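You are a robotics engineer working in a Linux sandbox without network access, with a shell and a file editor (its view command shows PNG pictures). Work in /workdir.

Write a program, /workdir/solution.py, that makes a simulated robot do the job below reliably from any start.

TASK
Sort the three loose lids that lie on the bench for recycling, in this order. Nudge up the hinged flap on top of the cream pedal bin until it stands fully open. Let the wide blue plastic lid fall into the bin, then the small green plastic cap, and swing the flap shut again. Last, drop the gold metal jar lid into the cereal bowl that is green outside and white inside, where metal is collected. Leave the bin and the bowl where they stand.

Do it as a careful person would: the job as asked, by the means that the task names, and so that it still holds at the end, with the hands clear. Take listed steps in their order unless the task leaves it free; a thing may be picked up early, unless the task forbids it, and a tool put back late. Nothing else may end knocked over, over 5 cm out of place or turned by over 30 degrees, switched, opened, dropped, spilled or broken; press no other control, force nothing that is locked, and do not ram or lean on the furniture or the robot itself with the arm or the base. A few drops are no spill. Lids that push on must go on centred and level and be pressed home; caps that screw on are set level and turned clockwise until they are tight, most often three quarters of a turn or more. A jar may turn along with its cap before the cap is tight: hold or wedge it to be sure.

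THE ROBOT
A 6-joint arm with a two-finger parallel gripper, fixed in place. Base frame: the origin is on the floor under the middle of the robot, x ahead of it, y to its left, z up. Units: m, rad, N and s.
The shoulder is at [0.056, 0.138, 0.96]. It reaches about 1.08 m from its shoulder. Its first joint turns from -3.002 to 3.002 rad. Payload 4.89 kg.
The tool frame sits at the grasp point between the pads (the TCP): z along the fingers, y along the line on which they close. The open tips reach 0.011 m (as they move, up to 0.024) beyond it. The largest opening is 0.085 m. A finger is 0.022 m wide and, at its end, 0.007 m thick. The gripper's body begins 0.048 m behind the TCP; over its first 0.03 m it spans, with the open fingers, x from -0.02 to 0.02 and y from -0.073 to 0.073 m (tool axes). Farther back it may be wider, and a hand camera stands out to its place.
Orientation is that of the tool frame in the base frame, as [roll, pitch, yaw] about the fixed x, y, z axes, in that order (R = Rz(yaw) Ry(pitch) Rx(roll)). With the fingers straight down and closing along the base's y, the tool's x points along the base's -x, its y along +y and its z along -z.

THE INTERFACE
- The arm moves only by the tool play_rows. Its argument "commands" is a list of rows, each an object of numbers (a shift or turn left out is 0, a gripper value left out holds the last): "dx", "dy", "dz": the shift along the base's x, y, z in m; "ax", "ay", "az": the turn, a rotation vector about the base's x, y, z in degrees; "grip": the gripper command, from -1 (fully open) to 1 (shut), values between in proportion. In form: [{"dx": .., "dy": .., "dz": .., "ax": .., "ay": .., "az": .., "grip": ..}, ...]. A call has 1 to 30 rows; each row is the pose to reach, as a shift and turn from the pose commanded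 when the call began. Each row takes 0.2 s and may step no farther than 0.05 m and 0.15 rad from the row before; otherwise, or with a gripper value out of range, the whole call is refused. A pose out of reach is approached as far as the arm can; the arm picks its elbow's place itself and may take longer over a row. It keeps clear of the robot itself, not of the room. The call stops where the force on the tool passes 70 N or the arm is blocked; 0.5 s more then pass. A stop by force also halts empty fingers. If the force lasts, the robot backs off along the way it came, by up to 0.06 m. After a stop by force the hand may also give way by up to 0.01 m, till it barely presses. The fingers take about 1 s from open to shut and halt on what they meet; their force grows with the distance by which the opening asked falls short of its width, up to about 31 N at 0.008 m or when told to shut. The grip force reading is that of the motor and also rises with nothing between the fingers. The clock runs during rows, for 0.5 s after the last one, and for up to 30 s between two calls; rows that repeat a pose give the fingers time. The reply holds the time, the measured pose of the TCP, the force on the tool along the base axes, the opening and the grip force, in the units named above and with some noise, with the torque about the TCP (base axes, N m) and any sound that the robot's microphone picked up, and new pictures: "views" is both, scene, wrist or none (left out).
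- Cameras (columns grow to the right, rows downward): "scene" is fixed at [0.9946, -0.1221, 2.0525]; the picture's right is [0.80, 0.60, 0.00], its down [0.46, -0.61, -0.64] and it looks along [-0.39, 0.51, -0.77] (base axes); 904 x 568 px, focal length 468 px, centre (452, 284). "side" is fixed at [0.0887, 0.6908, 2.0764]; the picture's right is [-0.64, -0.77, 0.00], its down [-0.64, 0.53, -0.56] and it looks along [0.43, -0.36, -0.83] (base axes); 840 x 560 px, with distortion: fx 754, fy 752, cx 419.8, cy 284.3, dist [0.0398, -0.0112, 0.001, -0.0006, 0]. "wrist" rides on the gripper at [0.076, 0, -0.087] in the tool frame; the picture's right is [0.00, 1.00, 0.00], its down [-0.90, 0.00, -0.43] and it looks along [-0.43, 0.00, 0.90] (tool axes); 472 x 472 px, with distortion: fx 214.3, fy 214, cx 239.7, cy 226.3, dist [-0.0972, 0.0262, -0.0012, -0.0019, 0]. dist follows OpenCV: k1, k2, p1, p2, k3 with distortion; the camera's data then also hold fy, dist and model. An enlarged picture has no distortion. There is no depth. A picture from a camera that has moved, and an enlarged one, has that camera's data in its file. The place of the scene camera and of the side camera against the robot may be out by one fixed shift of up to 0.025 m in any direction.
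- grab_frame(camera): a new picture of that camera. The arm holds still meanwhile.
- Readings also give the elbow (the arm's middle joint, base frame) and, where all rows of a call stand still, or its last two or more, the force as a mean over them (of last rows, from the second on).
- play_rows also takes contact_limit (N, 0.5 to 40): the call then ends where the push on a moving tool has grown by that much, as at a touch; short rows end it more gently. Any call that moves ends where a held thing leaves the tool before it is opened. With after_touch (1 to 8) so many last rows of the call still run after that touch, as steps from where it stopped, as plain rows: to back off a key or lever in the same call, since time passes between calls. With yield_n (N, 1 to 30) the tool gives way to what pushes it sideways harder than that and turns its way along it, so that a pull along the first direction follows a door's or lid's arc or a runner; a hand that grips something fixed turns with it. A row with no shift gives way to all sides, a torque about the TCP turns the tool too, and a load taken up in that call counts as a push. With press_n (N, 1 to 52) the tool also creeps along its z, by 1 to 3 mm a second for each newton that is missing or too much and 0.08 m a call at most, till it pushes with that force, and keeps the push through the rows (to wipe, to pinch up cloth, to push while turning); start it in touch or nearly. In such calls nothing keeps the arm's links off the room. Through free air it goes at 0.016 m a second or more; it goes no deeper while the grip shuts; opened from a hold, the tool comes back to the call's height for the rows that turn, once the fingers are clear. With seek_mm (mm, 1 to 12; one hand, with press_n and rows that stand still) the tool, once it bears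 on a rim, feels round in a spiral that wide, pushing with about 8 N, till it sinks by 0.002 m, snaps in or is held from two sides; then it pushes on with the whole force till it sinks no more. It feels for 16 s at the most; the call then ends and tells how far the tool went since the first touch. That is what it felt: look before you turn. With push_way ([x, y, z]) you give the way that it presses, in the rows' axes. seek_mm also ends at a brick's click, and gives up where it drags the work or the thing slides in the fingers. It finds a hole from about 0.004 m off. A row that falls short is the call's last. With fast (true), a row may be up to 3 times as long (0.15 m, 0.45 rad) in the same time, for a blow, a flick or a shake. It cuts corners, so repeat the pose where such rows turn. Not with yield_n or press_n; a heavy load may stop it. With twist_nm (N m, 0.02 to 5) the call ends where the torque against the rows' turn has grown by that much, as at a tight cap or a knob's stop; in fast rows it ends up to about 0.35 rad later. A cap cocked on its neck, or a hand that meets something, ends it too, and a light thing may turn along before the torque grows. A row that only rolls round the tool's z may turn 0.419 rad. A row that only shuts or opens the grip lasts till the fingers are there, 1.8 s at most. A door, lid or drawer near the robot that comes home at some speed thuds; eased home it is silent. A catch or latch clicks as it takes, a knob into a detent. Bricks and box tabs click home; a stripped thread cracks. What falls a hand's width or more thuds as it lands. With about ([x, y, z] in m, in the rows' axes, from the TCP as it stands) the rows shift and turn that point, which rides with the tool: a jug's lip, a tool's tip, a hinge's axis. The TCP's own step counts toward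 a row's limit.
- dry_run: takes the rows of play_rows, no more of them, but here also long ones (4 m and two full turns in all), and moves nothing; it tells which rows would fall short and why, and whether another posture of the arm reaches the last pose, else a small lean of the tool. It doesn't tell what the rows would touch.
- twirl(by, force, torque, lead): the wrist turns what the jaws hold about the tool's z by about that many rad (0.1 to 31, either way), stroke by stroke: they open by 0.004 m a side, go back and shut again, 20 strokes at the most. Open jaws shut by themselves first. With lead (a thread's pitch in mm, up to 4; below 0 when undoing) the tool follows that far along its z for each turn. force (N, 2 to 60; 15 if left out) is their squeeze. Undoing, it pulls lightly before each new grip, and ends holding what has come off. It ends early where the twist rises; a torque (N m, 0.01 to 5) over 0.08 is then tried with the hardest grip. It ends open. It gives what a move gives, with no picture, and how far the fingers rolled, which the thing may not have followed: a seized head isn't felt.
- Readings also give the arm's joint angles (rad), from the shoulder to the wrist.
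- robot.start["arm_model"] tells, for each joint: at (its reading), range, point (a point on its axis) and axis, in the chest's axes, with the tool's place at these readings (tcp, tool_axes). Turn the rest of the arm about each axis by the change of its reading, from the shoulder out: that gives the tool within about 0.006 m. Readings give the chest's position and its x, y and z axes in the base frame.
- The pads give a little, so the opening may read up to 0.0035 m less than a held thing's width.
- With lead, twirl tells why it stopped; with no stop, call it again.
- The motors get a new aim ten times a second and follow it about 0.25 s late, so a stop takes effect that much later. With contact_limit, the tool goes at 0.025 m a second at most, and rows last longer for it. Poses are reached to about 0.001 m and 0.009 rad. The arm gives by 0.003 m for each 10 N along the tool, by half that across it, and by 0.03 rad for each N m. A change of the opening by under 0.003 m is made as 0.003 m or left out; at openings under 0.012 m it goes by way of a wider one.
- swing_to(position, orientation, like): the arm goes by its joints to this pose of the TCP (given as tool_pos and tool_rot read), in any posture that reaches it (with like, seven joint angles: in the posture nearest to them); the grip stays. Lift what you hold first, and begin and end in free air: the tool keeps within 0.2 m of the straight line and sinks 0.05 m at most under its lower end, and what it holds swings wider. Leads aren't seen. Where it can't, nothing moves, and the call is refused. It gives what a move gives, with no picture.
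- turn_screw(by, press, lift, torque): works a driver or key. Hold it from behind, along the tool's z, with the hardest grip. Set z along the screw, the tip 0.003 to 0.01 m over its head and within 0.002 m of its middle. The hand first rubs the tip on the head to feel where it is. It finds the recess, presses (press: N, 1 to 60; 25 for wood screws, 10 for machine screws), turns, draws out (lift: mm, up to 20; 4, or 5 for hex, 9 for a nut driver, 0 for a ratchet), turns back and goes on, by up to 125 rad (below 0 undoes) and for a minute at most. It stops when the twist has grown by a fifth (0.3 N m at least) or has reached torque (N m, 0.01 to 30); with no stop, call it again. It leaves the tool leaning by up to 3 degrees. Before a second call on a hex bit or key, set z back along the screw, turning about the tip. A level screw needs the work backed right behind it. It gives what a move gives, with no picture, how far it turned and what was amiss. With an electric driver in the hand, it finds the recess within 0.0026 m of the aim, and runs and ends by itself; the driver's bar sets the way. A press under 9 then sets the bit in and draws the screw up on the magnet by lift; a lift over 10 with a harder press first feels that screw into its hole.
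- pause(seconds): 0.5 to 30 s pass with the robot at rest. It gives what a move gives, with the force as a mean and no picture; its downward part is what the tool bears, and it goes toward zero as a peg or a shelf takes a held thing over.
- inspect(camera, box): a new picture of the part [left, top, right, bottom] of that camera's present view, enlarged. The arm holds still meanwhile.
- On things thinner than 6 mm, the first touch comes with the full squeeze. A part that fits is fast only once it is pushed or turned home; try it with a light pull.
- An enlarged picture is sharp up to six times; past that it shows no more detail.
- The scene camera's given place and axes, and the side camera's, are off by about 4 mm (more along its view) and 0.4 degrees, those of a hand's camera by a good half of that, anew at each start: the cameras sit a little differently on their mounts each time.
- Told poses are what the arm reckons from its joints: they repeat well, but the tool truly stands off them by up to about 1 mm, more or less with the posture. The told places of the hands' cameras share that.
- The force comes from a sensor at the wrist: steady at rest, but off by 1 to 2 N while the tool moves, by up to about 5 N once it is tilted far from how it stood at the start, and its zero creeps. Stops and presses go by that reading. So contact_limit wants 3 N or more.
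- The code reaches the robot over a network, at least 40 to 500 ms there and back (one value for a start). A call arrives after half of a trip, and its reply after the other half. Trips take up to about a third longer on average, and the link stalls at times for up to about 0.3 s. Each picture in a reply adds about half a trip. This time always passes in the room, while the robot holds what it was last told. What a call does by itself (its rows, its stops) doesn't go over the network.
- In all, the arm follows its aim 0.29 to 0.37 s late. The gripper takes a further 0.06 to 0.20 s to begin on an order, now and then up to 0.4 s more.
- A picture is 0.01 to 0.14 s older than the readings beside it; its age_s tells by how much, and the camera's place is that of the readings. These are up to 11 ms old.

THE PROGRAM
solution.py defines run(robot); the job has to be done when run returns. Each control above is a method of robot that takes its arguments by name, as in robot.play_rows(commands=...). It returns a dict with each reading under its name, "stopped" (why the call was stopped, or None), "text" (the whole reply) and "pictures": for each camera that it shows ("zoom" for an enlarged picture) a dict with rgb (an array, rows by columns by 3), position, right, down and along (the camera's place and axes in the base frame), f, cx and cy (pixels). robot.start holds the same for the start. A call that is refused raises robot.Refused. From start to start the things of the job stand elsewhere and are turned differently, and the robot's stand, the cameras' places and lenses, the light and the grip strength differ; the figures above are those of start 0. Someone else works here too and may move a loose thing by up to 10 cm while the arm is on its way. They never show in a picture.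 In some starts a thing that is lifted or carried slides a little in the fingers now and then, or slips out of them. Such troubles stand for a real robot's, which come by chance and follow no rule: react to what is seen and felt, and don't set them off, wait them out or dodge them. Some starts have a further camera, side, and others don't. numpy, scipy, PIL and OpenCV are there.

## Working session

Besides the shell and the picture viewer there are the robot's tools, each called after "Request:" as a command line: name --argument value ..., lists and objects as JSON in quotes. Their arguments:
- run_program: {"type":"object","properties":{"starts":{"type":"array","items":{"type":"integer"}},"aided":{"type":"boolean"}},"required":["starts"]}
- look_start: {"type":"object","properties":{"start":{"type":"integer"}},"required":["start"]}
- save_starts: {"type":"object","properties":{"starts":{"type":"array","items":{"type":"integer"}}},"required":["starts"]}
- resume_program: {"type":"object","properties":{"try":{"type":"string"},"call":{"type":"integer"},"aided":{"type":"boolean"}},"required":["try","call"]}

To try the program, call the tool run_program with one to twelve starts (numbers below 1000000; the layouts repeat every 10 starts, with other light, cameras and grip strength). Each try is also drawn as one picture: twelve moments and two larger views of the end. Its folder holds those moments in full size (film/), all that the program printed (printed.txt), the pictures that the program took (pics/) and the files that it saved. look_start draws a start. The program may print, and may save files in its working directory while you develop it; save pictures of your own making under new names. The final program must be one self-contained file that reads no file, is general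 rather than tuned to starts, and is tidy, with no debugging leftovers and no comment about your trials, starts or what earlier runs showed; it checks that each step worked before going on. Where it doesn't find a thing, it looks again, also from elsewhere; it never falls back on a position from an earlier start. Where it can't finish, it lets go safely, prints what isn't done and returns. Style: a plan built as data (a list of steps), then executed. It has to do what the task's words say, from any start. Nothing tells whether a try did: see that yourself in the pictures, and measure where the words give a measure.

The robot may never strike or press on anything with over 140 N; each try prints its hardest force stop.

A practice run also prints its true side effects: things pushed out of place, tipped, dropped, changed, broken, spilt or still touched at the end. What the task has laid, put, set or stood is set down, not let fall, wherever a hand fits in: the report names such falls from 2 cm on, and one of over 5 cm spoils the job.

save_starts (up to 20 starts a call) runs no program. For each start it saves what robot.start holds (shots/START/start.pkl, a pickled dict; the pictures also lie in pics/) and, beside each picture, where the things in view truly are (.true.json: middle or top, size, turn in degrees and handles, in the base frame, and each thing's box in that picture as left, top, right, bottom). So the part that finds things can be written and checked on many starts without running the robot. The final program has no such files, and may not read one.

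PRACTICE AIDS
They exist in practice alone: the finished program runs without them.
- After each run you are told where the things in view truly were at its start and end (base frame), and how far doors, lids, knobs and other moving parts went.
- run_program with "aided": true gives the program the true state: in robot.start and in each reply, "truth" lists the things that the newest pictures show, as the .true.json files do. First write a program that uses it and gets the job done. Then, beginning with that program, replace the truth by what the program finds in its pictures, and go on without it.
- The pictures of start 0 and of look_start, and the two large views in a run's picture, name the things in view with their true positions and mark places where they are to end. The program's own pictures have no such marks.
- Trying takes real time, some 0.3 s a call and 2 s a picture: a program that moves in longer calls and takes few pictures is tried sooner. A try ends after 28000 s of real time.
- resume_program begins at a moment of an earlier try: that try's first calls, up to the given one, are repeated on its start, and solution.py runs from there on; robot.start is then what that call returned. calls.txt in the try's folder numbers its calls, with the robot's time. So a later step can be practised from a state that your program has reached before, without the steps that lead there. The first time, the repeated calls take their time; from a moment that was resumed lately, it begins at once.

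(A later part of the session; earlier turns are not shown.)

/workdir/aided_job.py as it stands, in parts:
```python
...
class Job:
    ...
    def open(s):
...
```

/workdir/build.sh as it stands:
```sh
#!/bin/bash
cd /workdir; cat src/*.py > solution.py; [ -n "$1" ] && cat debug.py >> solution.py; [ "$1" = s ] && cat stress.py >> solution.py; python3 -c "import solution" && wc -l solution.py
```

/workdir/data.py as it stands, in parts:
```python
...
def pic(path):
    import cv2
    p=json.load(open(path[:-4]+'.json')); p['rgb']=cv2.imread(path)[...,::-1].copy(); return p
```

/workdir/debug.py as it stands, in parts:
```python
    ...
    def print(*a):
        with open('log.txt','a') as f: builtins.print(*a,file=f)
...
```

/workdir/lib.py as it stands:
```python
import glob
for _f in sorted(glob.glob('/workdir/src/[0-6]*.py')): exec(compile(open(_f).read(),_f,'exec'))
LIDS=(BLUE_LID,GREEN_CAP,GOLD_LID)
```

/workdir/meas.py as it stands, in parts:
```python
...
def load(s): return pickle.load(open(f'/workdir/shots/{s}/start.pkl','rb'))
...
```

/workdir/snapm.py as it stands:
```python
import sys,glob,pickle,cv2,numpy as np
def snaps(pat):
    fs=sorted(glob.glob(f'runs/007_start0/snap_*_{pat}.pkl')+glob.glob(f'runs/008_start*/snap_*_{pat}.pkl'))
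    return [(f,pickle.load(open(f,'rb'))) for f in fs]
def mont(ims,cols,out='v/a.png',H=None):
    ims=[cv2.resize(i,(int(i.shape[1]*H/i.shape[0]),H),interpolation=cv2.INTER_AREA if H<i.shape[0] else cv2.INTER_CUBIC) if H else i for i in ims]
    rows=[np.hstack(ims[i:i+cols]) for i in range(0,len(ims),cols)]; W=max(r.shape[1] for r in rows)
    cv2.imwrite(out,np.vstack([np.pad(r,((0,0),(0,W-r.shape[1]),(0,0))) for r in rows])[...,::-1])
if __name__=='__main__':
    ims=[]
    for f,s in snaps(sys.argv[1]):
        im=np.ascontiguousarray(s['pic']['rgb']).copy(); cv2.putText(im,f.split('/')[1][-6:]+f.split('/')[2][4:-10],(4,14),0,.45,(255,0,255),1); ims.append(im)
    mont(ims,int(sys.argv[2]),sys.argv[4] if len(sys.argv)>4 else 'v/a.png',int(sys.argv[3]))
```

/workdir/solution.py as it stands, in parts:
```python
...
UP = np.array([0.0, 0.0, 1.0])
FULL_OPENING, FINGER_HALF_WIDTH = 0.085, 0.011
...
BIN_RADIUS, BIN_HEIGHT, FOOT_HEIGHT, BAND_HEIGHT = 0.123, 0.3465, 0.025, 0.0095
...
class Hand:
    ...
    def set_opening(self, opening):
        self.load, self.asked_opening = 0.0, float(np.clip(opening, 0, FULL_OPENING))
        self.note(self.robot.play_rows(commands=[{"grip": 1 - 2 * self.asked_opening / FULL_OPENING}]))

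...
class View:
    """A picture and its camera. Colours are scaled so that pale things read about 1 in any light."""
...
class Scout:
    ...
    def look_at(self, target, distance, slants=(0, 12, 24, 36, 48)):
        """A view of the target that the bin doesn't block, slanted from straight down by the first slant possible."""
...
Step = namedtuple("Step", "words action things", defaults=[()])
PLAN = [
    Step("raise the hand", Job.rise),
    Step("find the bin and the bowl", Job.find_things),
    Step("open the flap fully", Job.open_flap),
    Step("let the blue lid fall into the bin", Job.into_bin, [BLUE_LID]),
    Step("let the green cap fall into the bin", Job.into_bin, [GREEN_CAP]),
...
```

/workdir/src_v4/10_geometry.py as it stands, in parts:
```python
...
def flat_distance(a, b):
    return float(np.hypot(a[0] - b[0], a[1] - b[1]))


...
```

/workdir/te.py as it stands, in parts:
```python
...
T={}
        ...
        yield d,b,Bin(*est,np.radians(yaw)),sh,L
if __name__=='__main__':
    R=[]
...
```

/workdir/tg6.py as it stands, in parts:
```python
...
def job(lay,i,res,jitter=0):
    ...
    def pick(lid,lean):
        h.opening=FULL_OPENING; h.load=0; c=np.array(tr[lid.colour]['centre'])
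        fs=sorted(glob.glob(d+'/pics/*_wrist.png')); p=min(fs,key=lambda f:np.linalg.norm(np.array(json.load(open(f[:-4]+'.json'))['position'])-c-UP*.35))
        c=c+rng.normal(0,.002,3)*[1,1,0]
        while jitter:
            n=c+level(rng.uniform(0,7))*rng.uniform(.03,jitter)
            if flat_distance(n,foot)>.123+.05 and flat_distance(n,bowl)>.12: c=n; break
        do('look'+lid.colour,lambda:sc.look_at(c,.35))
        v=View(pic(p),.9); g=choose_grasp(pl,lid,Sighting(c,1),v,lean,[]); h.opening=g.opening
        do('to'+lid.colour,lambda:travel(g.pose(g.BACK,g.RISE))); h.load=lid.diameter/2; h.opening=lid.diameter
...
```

Request:
run_program --starts '[203,43,204,207,209,201]' --aided true

```text
start 203: the program ran to its end; ended at 373 s after 191 calls; force stops 0; side effects: coffee jar/cap was dropped, not set down; picture: runs/023_start203/film.png
truly, at the start (base frame, m): pedal bin lid middle [0.674, 0.132, 1.263], turned to -0.0 degrees (shut 0.0, open 94.0); lid middle [0.73, -0.35, 0.913], turned -90.0 degrees; pedal bin middle [0.674, 0.131, 1.072], turned 176.0 degrees; lid middle [0.69, -0.15, 0.909], turned -90.0 degrees; lid middle [0.73, -0.25, 0.907], turned -90.0 degrees; cereal bowl middle [0.927, -0.249, 0.934], turned 66.0 degrees; pedal middle [0.684, 0.281, 0.939], turned to -0.0 degrees (shut 0.0, open 6.0)
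truly, at the end (base frame, m): pedal bin lid middle [0.674, 0.132, 1.263], turned to -0.0 degrees (shut 0.0, open 94.0); pedal bin middle [0.674, 0.131, 1.072], turned 176.0 degrees; lid middle [0.929, -0.25, 0.915], turned -79.0 degrees; cereal bowl middle [0.927, -0.249, 0.934], turned 66.0 degrees; mug middle [0.91, -0.48, 0.947], turned 110.0 degrees; sink stopper middle [1.06, -0.43, 0.917], turned -90.0 degrees; kitchen scale tare button middle [1.114, -0.245, 0.919], slid to -0.0 (shut 0.0, open 0.002); measuring jug middle [1.23, -0.38, 0.972], turned -90.0 degrees; kitchen scale middle [1.2, -0.19, 0.909], turned -90.0 degrees
truly, parts that move: pedal bin lid turns from 0 (shut) to 94 (open) degrees: -0 at the start, -0 to 94 on the way, -0 at the end; pedal turns from 0 (shut) to 6 (open) degrees: -0 at the start, -0 to -0 on the way, -0 at the end; kitchen scale tare button slides from 0 (shut) to 2 (open) mm: -0 at the start, -0 to -0 on the way, -0 at the end; kettle lid turns from 0 (shut) to 82 (open) degrees: -0 at the start, -0 to -0 on the way, -0 at the end; toaster browning dial turns from 0 (shut) to 250 (open) degrees: 100 at the start, 100 to 100 on the way, 100 at the end; cutlery drawer slides from 0 (shut) to 380 (open) mm: 0.1 at the start, 0.1 to 0.1 on the way, 0.1 at the end; towel drawer slides from 0 (shut) to 380 (open) mm: 0 at the start, 0 to 0 on the way, 0 at the end
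All steps are done.
3 ok; ['gold from [0.93, -0.25, 1.1] -> [0.93, -0.25, 0.92] t0']

start 43: the program ran to its end; ended at 349 s after 170 calls; force stops 0; side effects: coffee jar/cap was dropped, not set down; picture: runs/023_start43/film.png
truly, at the start (base frame, m): pedal bin lid middle [0.674, 0.132, 1.263], turned to -0.0 degrees (shut 0.0, open 94.0); lid middle [0.73, -0.35, 0.913], turned -90.0 degrees; pedal bin middle [0.674, 0.131, 1.072], turned 176.0 degrees; lid middle [0.69, -0.15, 0.909], turned -90.0 degrees; lid middle [0.73, -0.25, 0.907], turned -90.0 degrees; cereal bowl middle [0.927, -0.249, 0.934], turned 66.0 degrees; pedal middle [0.684, 0.281, 0.939], turned to -0.0 degrees (shut 0.0, open 6.0)
truly, at the end (base frame, m): pedal bin lid middle [0.673, 0.132, 1.263], turned to -0.0 degrees (shut 0.0, open 94.0); pedal bin middle [0.673, 0.131, 1.072], turned 176.0 degrees; lid middle [0.924, -0.248, 0.915], turned -63.0 degrees; cereal bowl middle [0.927, -0.249, 0.934], turned 66.0 degrees; mug middle [0.91, -0.48, 0.947], turned 110.0 degrees; sink stopper middle [1.06, -0.43, 0.917], turned -90.0 degrees; kitchen scale tare button middle [1.114, -0.245, 0.919], slid to -0.0 (shut 0.0, open 0.002); measuring jug middle [1.23, -0.38, 0.972], turned -90.0 degrees; kitchen scale middle [1.2, -0.19, 0.909], turned -90.0 degrees
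truly, parts that move: pedal bin lid turns from 0 (shut) to 94 (open) degrees: -0 at the start, -0 to 94 on the way, -0 at the end; pedal turns from 0 (shut) to 6 (open) degrees: -0 at the start, -0 to -0 on the way, -0 at the end; kitchen scale tare button slides from 0 (shut) to 2 (open) mm: -0 at the start, -0 to -0 on the way, -0 at the end; kettle lid turns from 0 (shut) to 82 (open) degrees: -0 at the start, -0 to -0 on the way, -0 at the end; toaster browning dial turns from 0 (shut) to 250 (open) degrees: 100 at the start, 100 to 100 on the way, 100 at the end; toaster cancel button slides from 0 (shut) to 2 (open) mm: -0 at the start, -0 to -0 on the way, -0 at the end
The blue lid left the fingers over the bin and is not on the bench: taken to be inside.
All steps are done.
1 ok; ['blue from [0.68, 0.12, 1.5] -> [0.68, 0.13, 0.94] t180 inside', 'gold from [0.93, -0.25, 1.06] -> [0.92, -0.25, 0.92] t0']

start 204: the program ran to its end; ended at 450 s after 216 calls; force stops 0; side effects: coffee jar/cap on the floor; coffee jar/cap was dropped, not set down; jam jar/cap was dropped, not set down; picture: runs/023_start204/film.png
truly, at the start (base frame, m): pedal bin lid middle [0.515, 0.446, 1.263], turned to -0.0 degrees (shut 0.0, open 94.0); lid middle [0.87, 0.092, 0.913], turned -45.0 degrees; pedal bin middle [0.516, 0.445, 1.072], turned -135.0 degrees; lid middle [0.7, 0.205, 0.909], turned -45.0 degrees; lid middle [0.799, 0.163, 0.907], turned -45.0 degrees; cereal bowl middle [0.81, 0.347, 0.934], turned -143.0 degrees
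truly, at the end (base frame, m): pedal bin lid middle [0.515, 0.446, 1.263], turned to -0.0 degrees (shut 0.0, open 94.0); pedal bin middle [0.516, 0.445, 1.072], turned -135.0 degrees; lid middle [0.811, 0.351, 0.915], turned -10.0 degrees; cereal bowl middle [0.81, 0.347, 0.934], turned -143.0 degrees; kitchen scale tare button middle [1.067, 0.438, 0.919], slid to -0.0 (shut 0.0, open 0.002); mug middle [1.089, 0.127, 0.947], turned 155.0 degrees; kettle lid middle [0.858, 0.668, 1.115], turned to -0.0 degrees (shut 0.0, open 82.0); mug middle [0.658, 0.544, 0.947], turned -75.0 degrees; sink stopper middle [1.16, 0.269, 0.917], turned -45.0 degrees; kitchen scale middle [1.089, 0.537, 0.909], turned -45.0 degrees; kettle middle [0.839, 0.688, 1.014], turned 135.0 degrees
truly, parts that move: pedal bin lid turns from 0 (shut) to 94 (open) degrees: -0 at the start, -0 to 94 on the way, -0 at the end; kettle lid turns from 0 (shut) to 82 (open) degrees: -0 at the start, -0 to -0 on the way, -0 at the end; kitchen scale tare button slides from 0 (shut) to 2 (open) mm: -0 at the start, -0 to -0 on the way, -0 at the end; pedal turns from 0 (shut) to 6 (open) degrees: -0 at the start, -0 to -0 on the way, -0 at the end; towel drawer slides from 0 (shut) to 380 (open) mm: 0 at the start, 0 to 0 on the way, 0 at the end; toaster browning dial turns from 0 (shut) to 250 (open) degrees: 100 at the start, 100 to 100 on the way, 100 at the end; toaster cancel button slides from 0 (shut) to 2 (open) mm: -0 at the start, -0 to -0 on the way, -0 at the end; toaster lever slides from 0 (shut) to 76 (open) mm: -0 at the start, -0 to -0 on the way, -0 at the end
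The blue lid left the fingers over the bin and is not on the bench: taken to be inside.
All steps are done.
2 ok; ['blue from [0.64, 0.3, 1.59] -> [1.21, -2.49, 0.03] t90 inside']

start 207: the program ran to its end; ended at 418 s after 206 calls; force stops 0; side effects: cooking oil bottle/cap was dropped, not set down; coffee jar/cap was dropped, not set down; picture: runs/023_start207/film.png
truly, at the start (base frame, m): pedal bin lid middle [0.48, 0.482, 1.263], turned to -0.0 degrees (shut 0.0, open 94.0); lid middle [0.834, 0.127, 0.913], turned -45.0 degrees; pedal bin middle [0.481, 0.481, 1.072], turned -135.0 degrees; lid middle [0.665, 0.24, 0.909], turned -45.0 degrees; lid middle [0.764, 0.198, 0.907], turned -45.0 degrees; cereal bowl middle [0.905, 0.362, 0.934], turned -122.0 degrees
truly, at the end (base frame, m): pedal bin lid middle [0.48, 0.482, 1.263], turned to -0.0 degrees (shut 0.0, open 94.0); lid middle [0.173, 0.125, 0.059], turned 32.0 degrees; pedal bin middle [0.481, 0.481, 1.072], turned -135.0 degrees; lid middle [0.908, 0.363, 0.915], turned -12.0 degrees; cereal bowl middle [0.905, 0.362, 0.934], turned -122.0 degrees; mug middle [1.054, 0.163, 0.947], turned 155.0 degrees; kitchen scale tare button middle [1.032, 0.473, 0.919], slid to -0.0 (shut 0.0, open 0.002); sink stopper middle [1.124, 0.304, 0.917], turned -45.0 degrees; kitchen scale middle [1.054, 0.573, 0.909], turned -45.0 degrees; measuring jug middle [1.209, 0.46, 0.972], turned -45.0 degrees; kettle lid middle [0.823, 0.704, 1.115], turned to -0.0 degrees (shut 0.0, open 82.0)
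truly, parts that move: pedal bin lid turns from 0 (shut) to 94 (open) degrees: -0 at the start, -0 to 94 on the way, -0 at the end; kitchen scale tare button slides from 0 (shut) to 2 (open) mm: -0 at the start, -0 to -0 on the way, -0 at the end; kettle lid turns from 0 (shut) to 82 (open) degrees: -0 at the start, -0 to -0 on the way, -0 at the end; pedal turns from 0 (shut) to 6 (open) degrees: -0 at the start, -0 to -0 on the way, -0 at the end; toaster browning dial turns from 0 (shut) to 250 (open) degrees: 100 at the start, 100 to 100 on the way, 100 at the end; toaster cancel button slides from 0 (shut) to 2 (open) mm: -0 at the start, -0 to -0 on the way, -0 at the end; toaster lever slides from 0 (shut) to 76 (open) mm: -0 at the start, -0 to -0 on the way, -0 at the end; cutlery drawer slides from 0 (shut) to 380 (open) mm: 0.1 at the start, 0.1 to 0.1 on the way, 0.1 at the end
The blue lid left the fingers over the bin and is not on the bench: taken to be inside.
The green cap left the fingers over the bin and is not on the bench: taken to be inside.
All steps are done.
2 ok; ['blue from [0.5, 0.32, 1.54] -> [0.17, 0.12, 0.06] t0 inside', 'green from [0.48, 0.48, 1.36] -> [0.48, 0.48, 0.93] t0 inside']

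start 209: the program ran to its end; ended at 569 s after 249 calls; force stops 0; side effects: cooking oil bottle/cap on the floor; cooking oil bottle/cap was dropped, not set down; jam jar/cap was dropped, not set down; coffee jar/cap was dropped, not set down; picture: runs/023_start209/film.png
truly, at the start (base frame, m): pedal bin lid middle [0.445, 0.517, 1.263], turned to -0.0 degrees (shut 0.0, open 94.0); lid middle [0.799, 0.163, 0.913], turned -45.0 degrees; pedal bin middle [0.445, 0.516, 1.072], turned -135.0 degrees; lid middle [0.629, 0.276, 0.909], turned -45.0 degrees; lid middle [0.728, 0.233, 0.907], turned -45.0 degrees; cereal bowl middle [0.849, 0.438, 0.934], turned 42.0 degrees
truly, at the end (base frame, m): pedal bin lid middle [0.445, 0.517, 1.263], turned to -0.0 degrees (shut 0.0, open 94.0); pedal bin middle [0.445, 0.516, 1.072], turned -135.0 degrees; lid middle [0.252, 0.238, 0.009], turned -117.0 degrees; lid middle [0.852, 0.439, 0.915], turned -28.0 degrees; cereal bowl middle [0.849, 0.438, 0.934], turned 42.0 degrees; kitchen scale tare button middle [0.996, 0.508, 0.919], slid to -0.0 (shut 0.0, open 0.002); mug middle [1.018, 0.198, 0.947], turned 155.0 degrees; sink stopper middle [1.089, 0.339, 0.917], turned -45.0 degrees; kettle lid middle [0.788, 0.739, 1.115], turned to -0.0 degrees (shut 0.0, open 82.0); kitchen scale middle [1.018, 0.608, 0.909], turned -45.0 degrees; mug middle [0.587, 0.615, 0.947], turned -75.0 degrees; measuring jug middle [1.174, 0.495, 0.972], turned -45.0 degrees; kettle middle [0.768, 0.759, 1.014], turned 135.0 degrees
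truly, parts that move: pedal bin lid turns from 0 (shut) to 94 (open) degrees: -0 at the start, -0 to 94 on the way, -0 at the end; kitchen scale tare button slides from 0 (shut) to 2 (open) mm: -0 at the start, -0 to -0 on the way, -0 at the end; kettle lid turns from 0 (shut) to 82 (open) degrees: -0 at the start, -0 to -0 on the way, -0 at the end; pedal turns from 0 (shut) to 6 (open) degrees: -0 at the start, -0 to -0 on the way, -0 at the end; toaster browning dial turns from 0 (shut) to 250 (open) degrees: 100 at the start, 100 to 100 on the way, 100 at the end; toaster cancel button slides from 0 (shut) to 2 (open) mm: -0 at the start, -0 to -0 on the way, -0 at the end; toaster lever slides from 0 (shut) to 76 (open) mm: -0 at the start, -0 to -0 on the way, -0 at the end; cutlery drawer slides from 0 (shut) to 380 (open) mm: 0.1 at the start, 0.1 to 0.1 on the way, 0.1 at the end
The green cap left the fingers over the bin and is not on the bench: taken to be inside.
All steps are done.
5 ok; ['green from [0.41, 0.31, 1.32] -> [0.25, 0.24, 0.01] t180 inside']

start 201: the program ran to its end; ended at 480 s after 204 calls; force stops 0; side effects: coffee jar/cap was dropped, not set down; picture: runs/023_start201/film.png
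truly, at the start (base frame, m): pedal bin lid middle [0.623, -0.268, 1.263], turned to -0.0 degrees (shut 0.0, open 94.0); lid middle [0.269, -0.622, 0.913], turned -135.0 degrees; pedal bin middle [0.622, -0.269, 1.072], turned 135.0 degrees; lid middle [0.382, -0.453, 0.909], turned -135.0 degrees; lid middle [0.339, -0.552, 0.907], turned -135.0 degrees; cereal bowl middle [0.61, -0.578, 0.934], turned 126.0 degrees; pedal middle [0.728, -0.163, 0.939], turned to -0.0 degrees (shut 0.0, open 6.0)
truly, at the end (base frame, m): pedal bin lid middle [0.623, -0.268, 1.263], turned to -0.0 degrees (shut 0.0, open 94.0); pedal bin middle [0.622, -0.269, 1.072], turned 135.0 degrees; lid middle [0.61, -0.578, 0.915], turned -149.0 degrees; cereal bowl middle [0.61, -0.578, 0.934], turned 126.0 degrees; kettle lid middle [0.845, -0.611, 1.115], turned to -0.0 degrees (shut 0.0, open 82.0); kitchen scale tare button middle [0.614, -0.82, 0.919], slid to -0.0 (shut 0.0, open 0.002); mug middle [0.721, -0.41, 0.947], turned -165.0 degrees; kettle middle [0.865, -0.591, 1.014], turned 45.0 degrees; kitchen scale middle [0.714, -0.841, 0.909], turned -135.0 degrees; kettle base middle [0.843, -0.614, 0.911], turned 45.0 degrees; sink stopper middle [0.445, -0.912, 0.917], turned -135.0 degrees; mug middle [0.304, -0.841, 0.947], turned 65.0 degrees; measuring jug middle [0.601, -0.997, 0.972], turned -135.0 degrees; kettle base plug middle [0.925, -0.826, 1.06], turned -135.0 degrees
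truly, parts that move: pedal bin lid turns from 0 (shut) to 94 (open) degrees: -0 at the start, -0 to 94 on the way, -0 at the end; pedal turns from 0 (shut) to 6 (open) degrees: -0 at the start, -0 to -0 on the way, -0 at the end; kettle lid turns from 0 (shut) to 82 (open) degrees: -0 at the start, -0 to -0 on the way, -0 at the end; kitchen scale tare button slides from 0 (shut) to 2 (open) mm: -0 at the start, -0 to -0 on the way, -0 at the end; kettle switch turns from 0 (shut) to 14 (open) degrees: 0 at the start, 0 to 0 on the way, 0 at the end; toaster browning dial turns from 0 (shut) to 250 (open) degrees: 100 at the start, 100 to 100 on the way, 100 at the end; toaster cancel button slides from 0 (shut) to 2 (open) mm: -0 at the start, -0 to -0 on the way, -0 at the end; toaster lever slides from 0 (shut) to 76 (open) mm: -0 at the start, -0 to -0 on the way, -0 at the end
The blue lid left the fingers over the bin and is not on the bench: taken to be inside.
The green cap left the fingers over the bin and is not on the bench: taken to be inside.
All steps are done.
2 ok; ['blue from [0.6, -0.25, 1.37] -> [0.62, -0.25, 0.94] t180 inside', 'green from [0.62, -0.26, 1.38] -> [0.68, -0.29, 0.93] t180 inside', 'gold from [0.61, -0.58, 1.07] -> [0.61, -0.58, 0.92] t180']
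```

```bash
cd /workdir && for f in runs/01[0-6]_*/log.txt; do case $f in runs/013*|runs/014*) continue;; esac; grep -H -B3 -A3 'left the tool\|slipped' $f | grep -v spot_ | cut -c1-200; done | head -60; grep -H RESULT runs/023*/log.txt | cut -c6-
```

```text
runs/011_start22/log.txt- 156.1 [0.6987, 0.274, 0.9191] F [-0.4, 0.3, 1.2] w 0.0574 stopped in row 10: the force on the tool changed by as much  []
runs/011_start22/log.txt- 159.3 grip [0.699, 0.274, 0.925] 0.0361
runs/011_start22/log.txt: 166.2 [0.6931, 0.2773, 1.4222] F [0.8, 0.5, 0.7] w 0.0232 stopped in row 10: the held thing left the tool; the command ['heard: thud, thud']
runs/011_start22/log.txt:Trying to let the green cap fall into the bin: it slipped out of the fingers.
runs/016_start41/log.txt- 234.2 [0.3379, -0.5514, 0.9149] F [-0.9, 1.3, 0.3] w 0.0812 stopped in row 10: the force on the tool changed by as much  []
runs/016_start41/log.txt- 236.9 grip [0.338, -0.551, 0.924] 0.0605
runs/016_start41/log.txt: 240.3 [0.3378, -0.5508, 1.1276] F [-0.6, 0.7, -0.2] w 0.0473 stopped in row 15: the held thing left the tool; the command ['heard: thud']
runs/016_start41/log.txt-Trying to drop the gold lid into the bowl: the gold lid did not come up with the hand.
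runs/016_start41/log.txt-      choose_grasp [0.372, -0.539, 0.907] w0.061 cl12 tilt-18
runs/016_start45/log.txt- 155.5 [0.6895, 0.2765, 0.9218] F [-0.8, 2.9, -0.3] w 0.0573 stopped in row 12: the force on the tool changed by as much  []
runs/016_start45/log.txt- 158.1 grip [0.69, 0.276, 0.927] 0.0363
runs/016_start45/log.txt: 164.4 [0.7144, 0.2591, 1.2721] F [-0.6, 2.6, -1.8] w 0.0232 stopped in row 5: the held thing left the tool; the commande ['heard: thud']
runs/016_start45/log.txt:Trying to let the green cap fall into the bin: it slipped out of the fingers.
runs/016_start45/log.txt-      choose_grasp [0.729, 0.223, 0.913] w0.037 cl300 tilt36
runs/016_start47/log.txt- 109.7 [0.8303, 0.1297, 0.9149] F [1.6, -0.6, 0.6] w 0.0852 stopped in row 15: the force on the tool changed by as much  []
runs/016_start47/log.txt- 112.3 grip [0.83, 0.13, 0.924] 0.0641
runs/016_start47/log.txt: 118.9 [0.8174, 0.1469, 1.2653] F [1.5, -0.7, -0.7] w 0.0523 stopped in row 5: the held thing left the tool; the commande ['heard: thud']
runs/016_start47/log.txt:Trying to let the blue lid fall into the bin: it slipped out of the fingers.
runs/016_start47/log.txt-      choose_grasp [0.689, 0.123, 0.915] w0.066 cl300 tilt54
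023_start201/log.txt:RESULT blue from [0.27, -0.62, 1.14] -> [0.25, -0.62, 0.91] t180 ok
023_start201/log.txt:RESULT blue from [0.6, -0.25, 1.37] -> [0.62, -0.25, 0.94] t180 inside
023_start201/log.txt:RESULT green from [0.62, -0.26, 1.38] -> [0.68, -0.29, 0.93] t180 inside
023_start201/log.txt:RESULT gold from [0.5, -0.57, 1.18] -> [0.48, -0.55, 0.91] t180 ok
023_start201/log.txt:RESULT gold from [0.61, -0.58, 1.07] -> [0.61, -0.58, 0.92] t180
023_start203/log.txt:RESULT blue from [0.71, -0.22, 1.49] -> [0.79, -0.17, 0.91] t180 ok
023_start203/log.txt:RESULT blue from [0.76, -0.12, 1.52] -> [0.76, -0.11, 0.91] t0 ok
023_start203/log.txt:RESULT green from [0.65, -0.11, 1.04] -> [0.61, -0.18, 0.91] t0 ok
023_start203/log.txt:RESULT gold from [0.93, -0.25, 1.1] -> [0.93, -0.25, 0.92] t0
023_start204/log.txt:RESULT blue from [0.64, 0.3, 1.59] -> [1.21, -2.49, 0.03] t90 inside
023_start204/log.txt:RESULT gold from [0.8, 0.17, 1.05] -> [0.82, 0.13, 0.91] t0 ok
023_start204/log.txt:RESULT gold from [0.82, 0.3, 1.12] -> [0.8, 0.2, 0.91] t180 ok
023_start207/log.txt:RESULT blue from [0.5, 0.32, 1.54] -> [0.17, 0.12, 0.06] t0 inside
023_start207/log.txt:RESULT green from [0.48, 0.48, 1.36] -> [0.48, 0.48, 0.93] t0 inside
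023_start207/log.txt:RESULT gold from [0.76, 0.2, 1.12] -> [0.78, 0.21, 0.91] t0 ok
023_start207/log.txt:RESULT gold from [0.86, 0.31, 1.14] -> [0.8, 0.22, 0.91] t180 ok
023_start209/log.txt:RESULT blue from [0.79, 0.16, 1.08] -> [0.77, 0.11, 0.91] t0 ok
023_start209/log.txt:RESULT blue from [0.7, 0.19, 1.46] -> [0.62, 0.23, 0.92] t162 ok
023_start209/log.txt:RESULT green from [0.58, 0.28, 1.1] -> [0.55, 0.28, 0.91] t180 ok
023_start209/log.txt:RESULT green from [0.41, 0.31, 1.32] -> [0.25, 0.24, 0.01] t180 inside
023_start209/log.txt:RESULT gold from [0.77, 0.3, 1.22] -> [0.75, 0.32, 0.91] t0 ok
023_start209/log.txt:RESULT gold from [0.74, 0.32, 1.07] -> [0.74, 0.35, 0.91] t0 ok
023_start43/log.txt:RESULT blue from [0.73, -0.33, 1.32] -> [0.73, -0.34, 0.91] t180 ok
023_start43/log.txt:RESULT blue from [0.68, 0.12, 1.5] -> [0.68, 0.13, 0.94] t180 inside
023_start43/log.txt:RESULT gold from [0.93, -0.25, 1.06] -> [0.92, -0.25, 0.92] t0
```

```bash
cd /workdir && cat > inb.py <<'EOF'
from te import *
from snapm import mont
def binpics(d):
    b=T[int(d[-1])]; out=[]
    for f in sorted(glob.glob(d+'/pics/*_wrist.png')):
        j=json.load(open(f[:-4]+'.json')); e=np.array(j['position'])
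        if flat_distance(e,b.foot)<.2 and 1.25<e[2]<1.52 and j['along'][2]<-.7: out.append(f)
    return b,out
if __name__=='__main__':
    ims=[]
    for d in sorted(glob.glob('runs/022_*'))[:8]:
        b,fs=binpics(d); print(d,[f[-13:-10] for f in fs])
        p=pic(fs[-1]); im=(255*(p['rgb']/255.)**.5).astype(np.uint8); cv2.putText(im,fs[-1][9:],(3,14),0,.5,(255,0,255)); ims.append(cv2.resize(im,None,fx=.75,fy=.75))
    mont(ims,4)
EOF
python inb.py
```

```text
runs/022_start200 ['084', '090', '114']
runs/022_start201 ['078', '084', '108']
runs/022_start202 ['079', '084', '108']
runs/022_start203 ['077', '083', '109']
runs/022_start204 ['087', '093', '117']
runs/022_start205 ['079', '084', '107']
runs/022_start206 ['080', '085', '107']
runs/022_start207 ['083', '089', '112']
```

View /workdir/v/a.png

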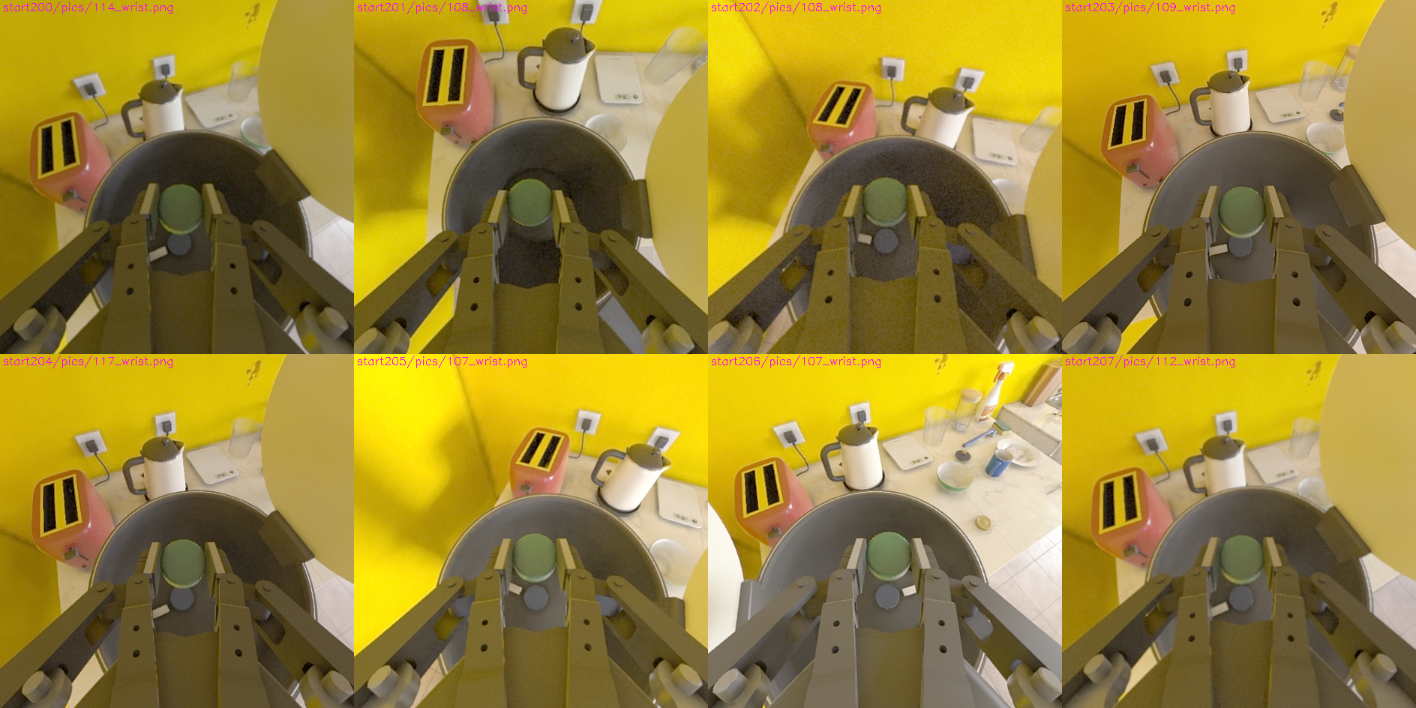

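```bash
cd /workdir && cat > stress5.py <<'EOF'


import pickle
_N=[0]
def peek(job):
    room=job.room; job.hand.set_opening(FULL_OPENING)
    for k,(dist,slants) in enumerate(((0.17,(0,12)),(0.2,(12,24)))):
        v=job.scout.look_at(room.bin.foot+UP*BIN_HEIGHT,dist,slants)
        if v is None: LOG('nopose',k); continue
        pickle.dump((tuple(room.bin),_P[0]),open('peek%d_%d.pkl'%(_N[0],k),'wb'))
    _N[0]+=1
_P=[None]; _v0=View.__init__
def _vi(s,p,b): _P[0]=dict(p); _v0(s,p,b)
View.__init__=_vi
P_=Step('peek',peek)
PLAN[:]=[*PLAN[:3],P_,PLAN[3],P_,PLAN[4],P_]
EOF
./build.sh d; cat stress5.py >> solution.py
```

```text
1268 solution.py
```

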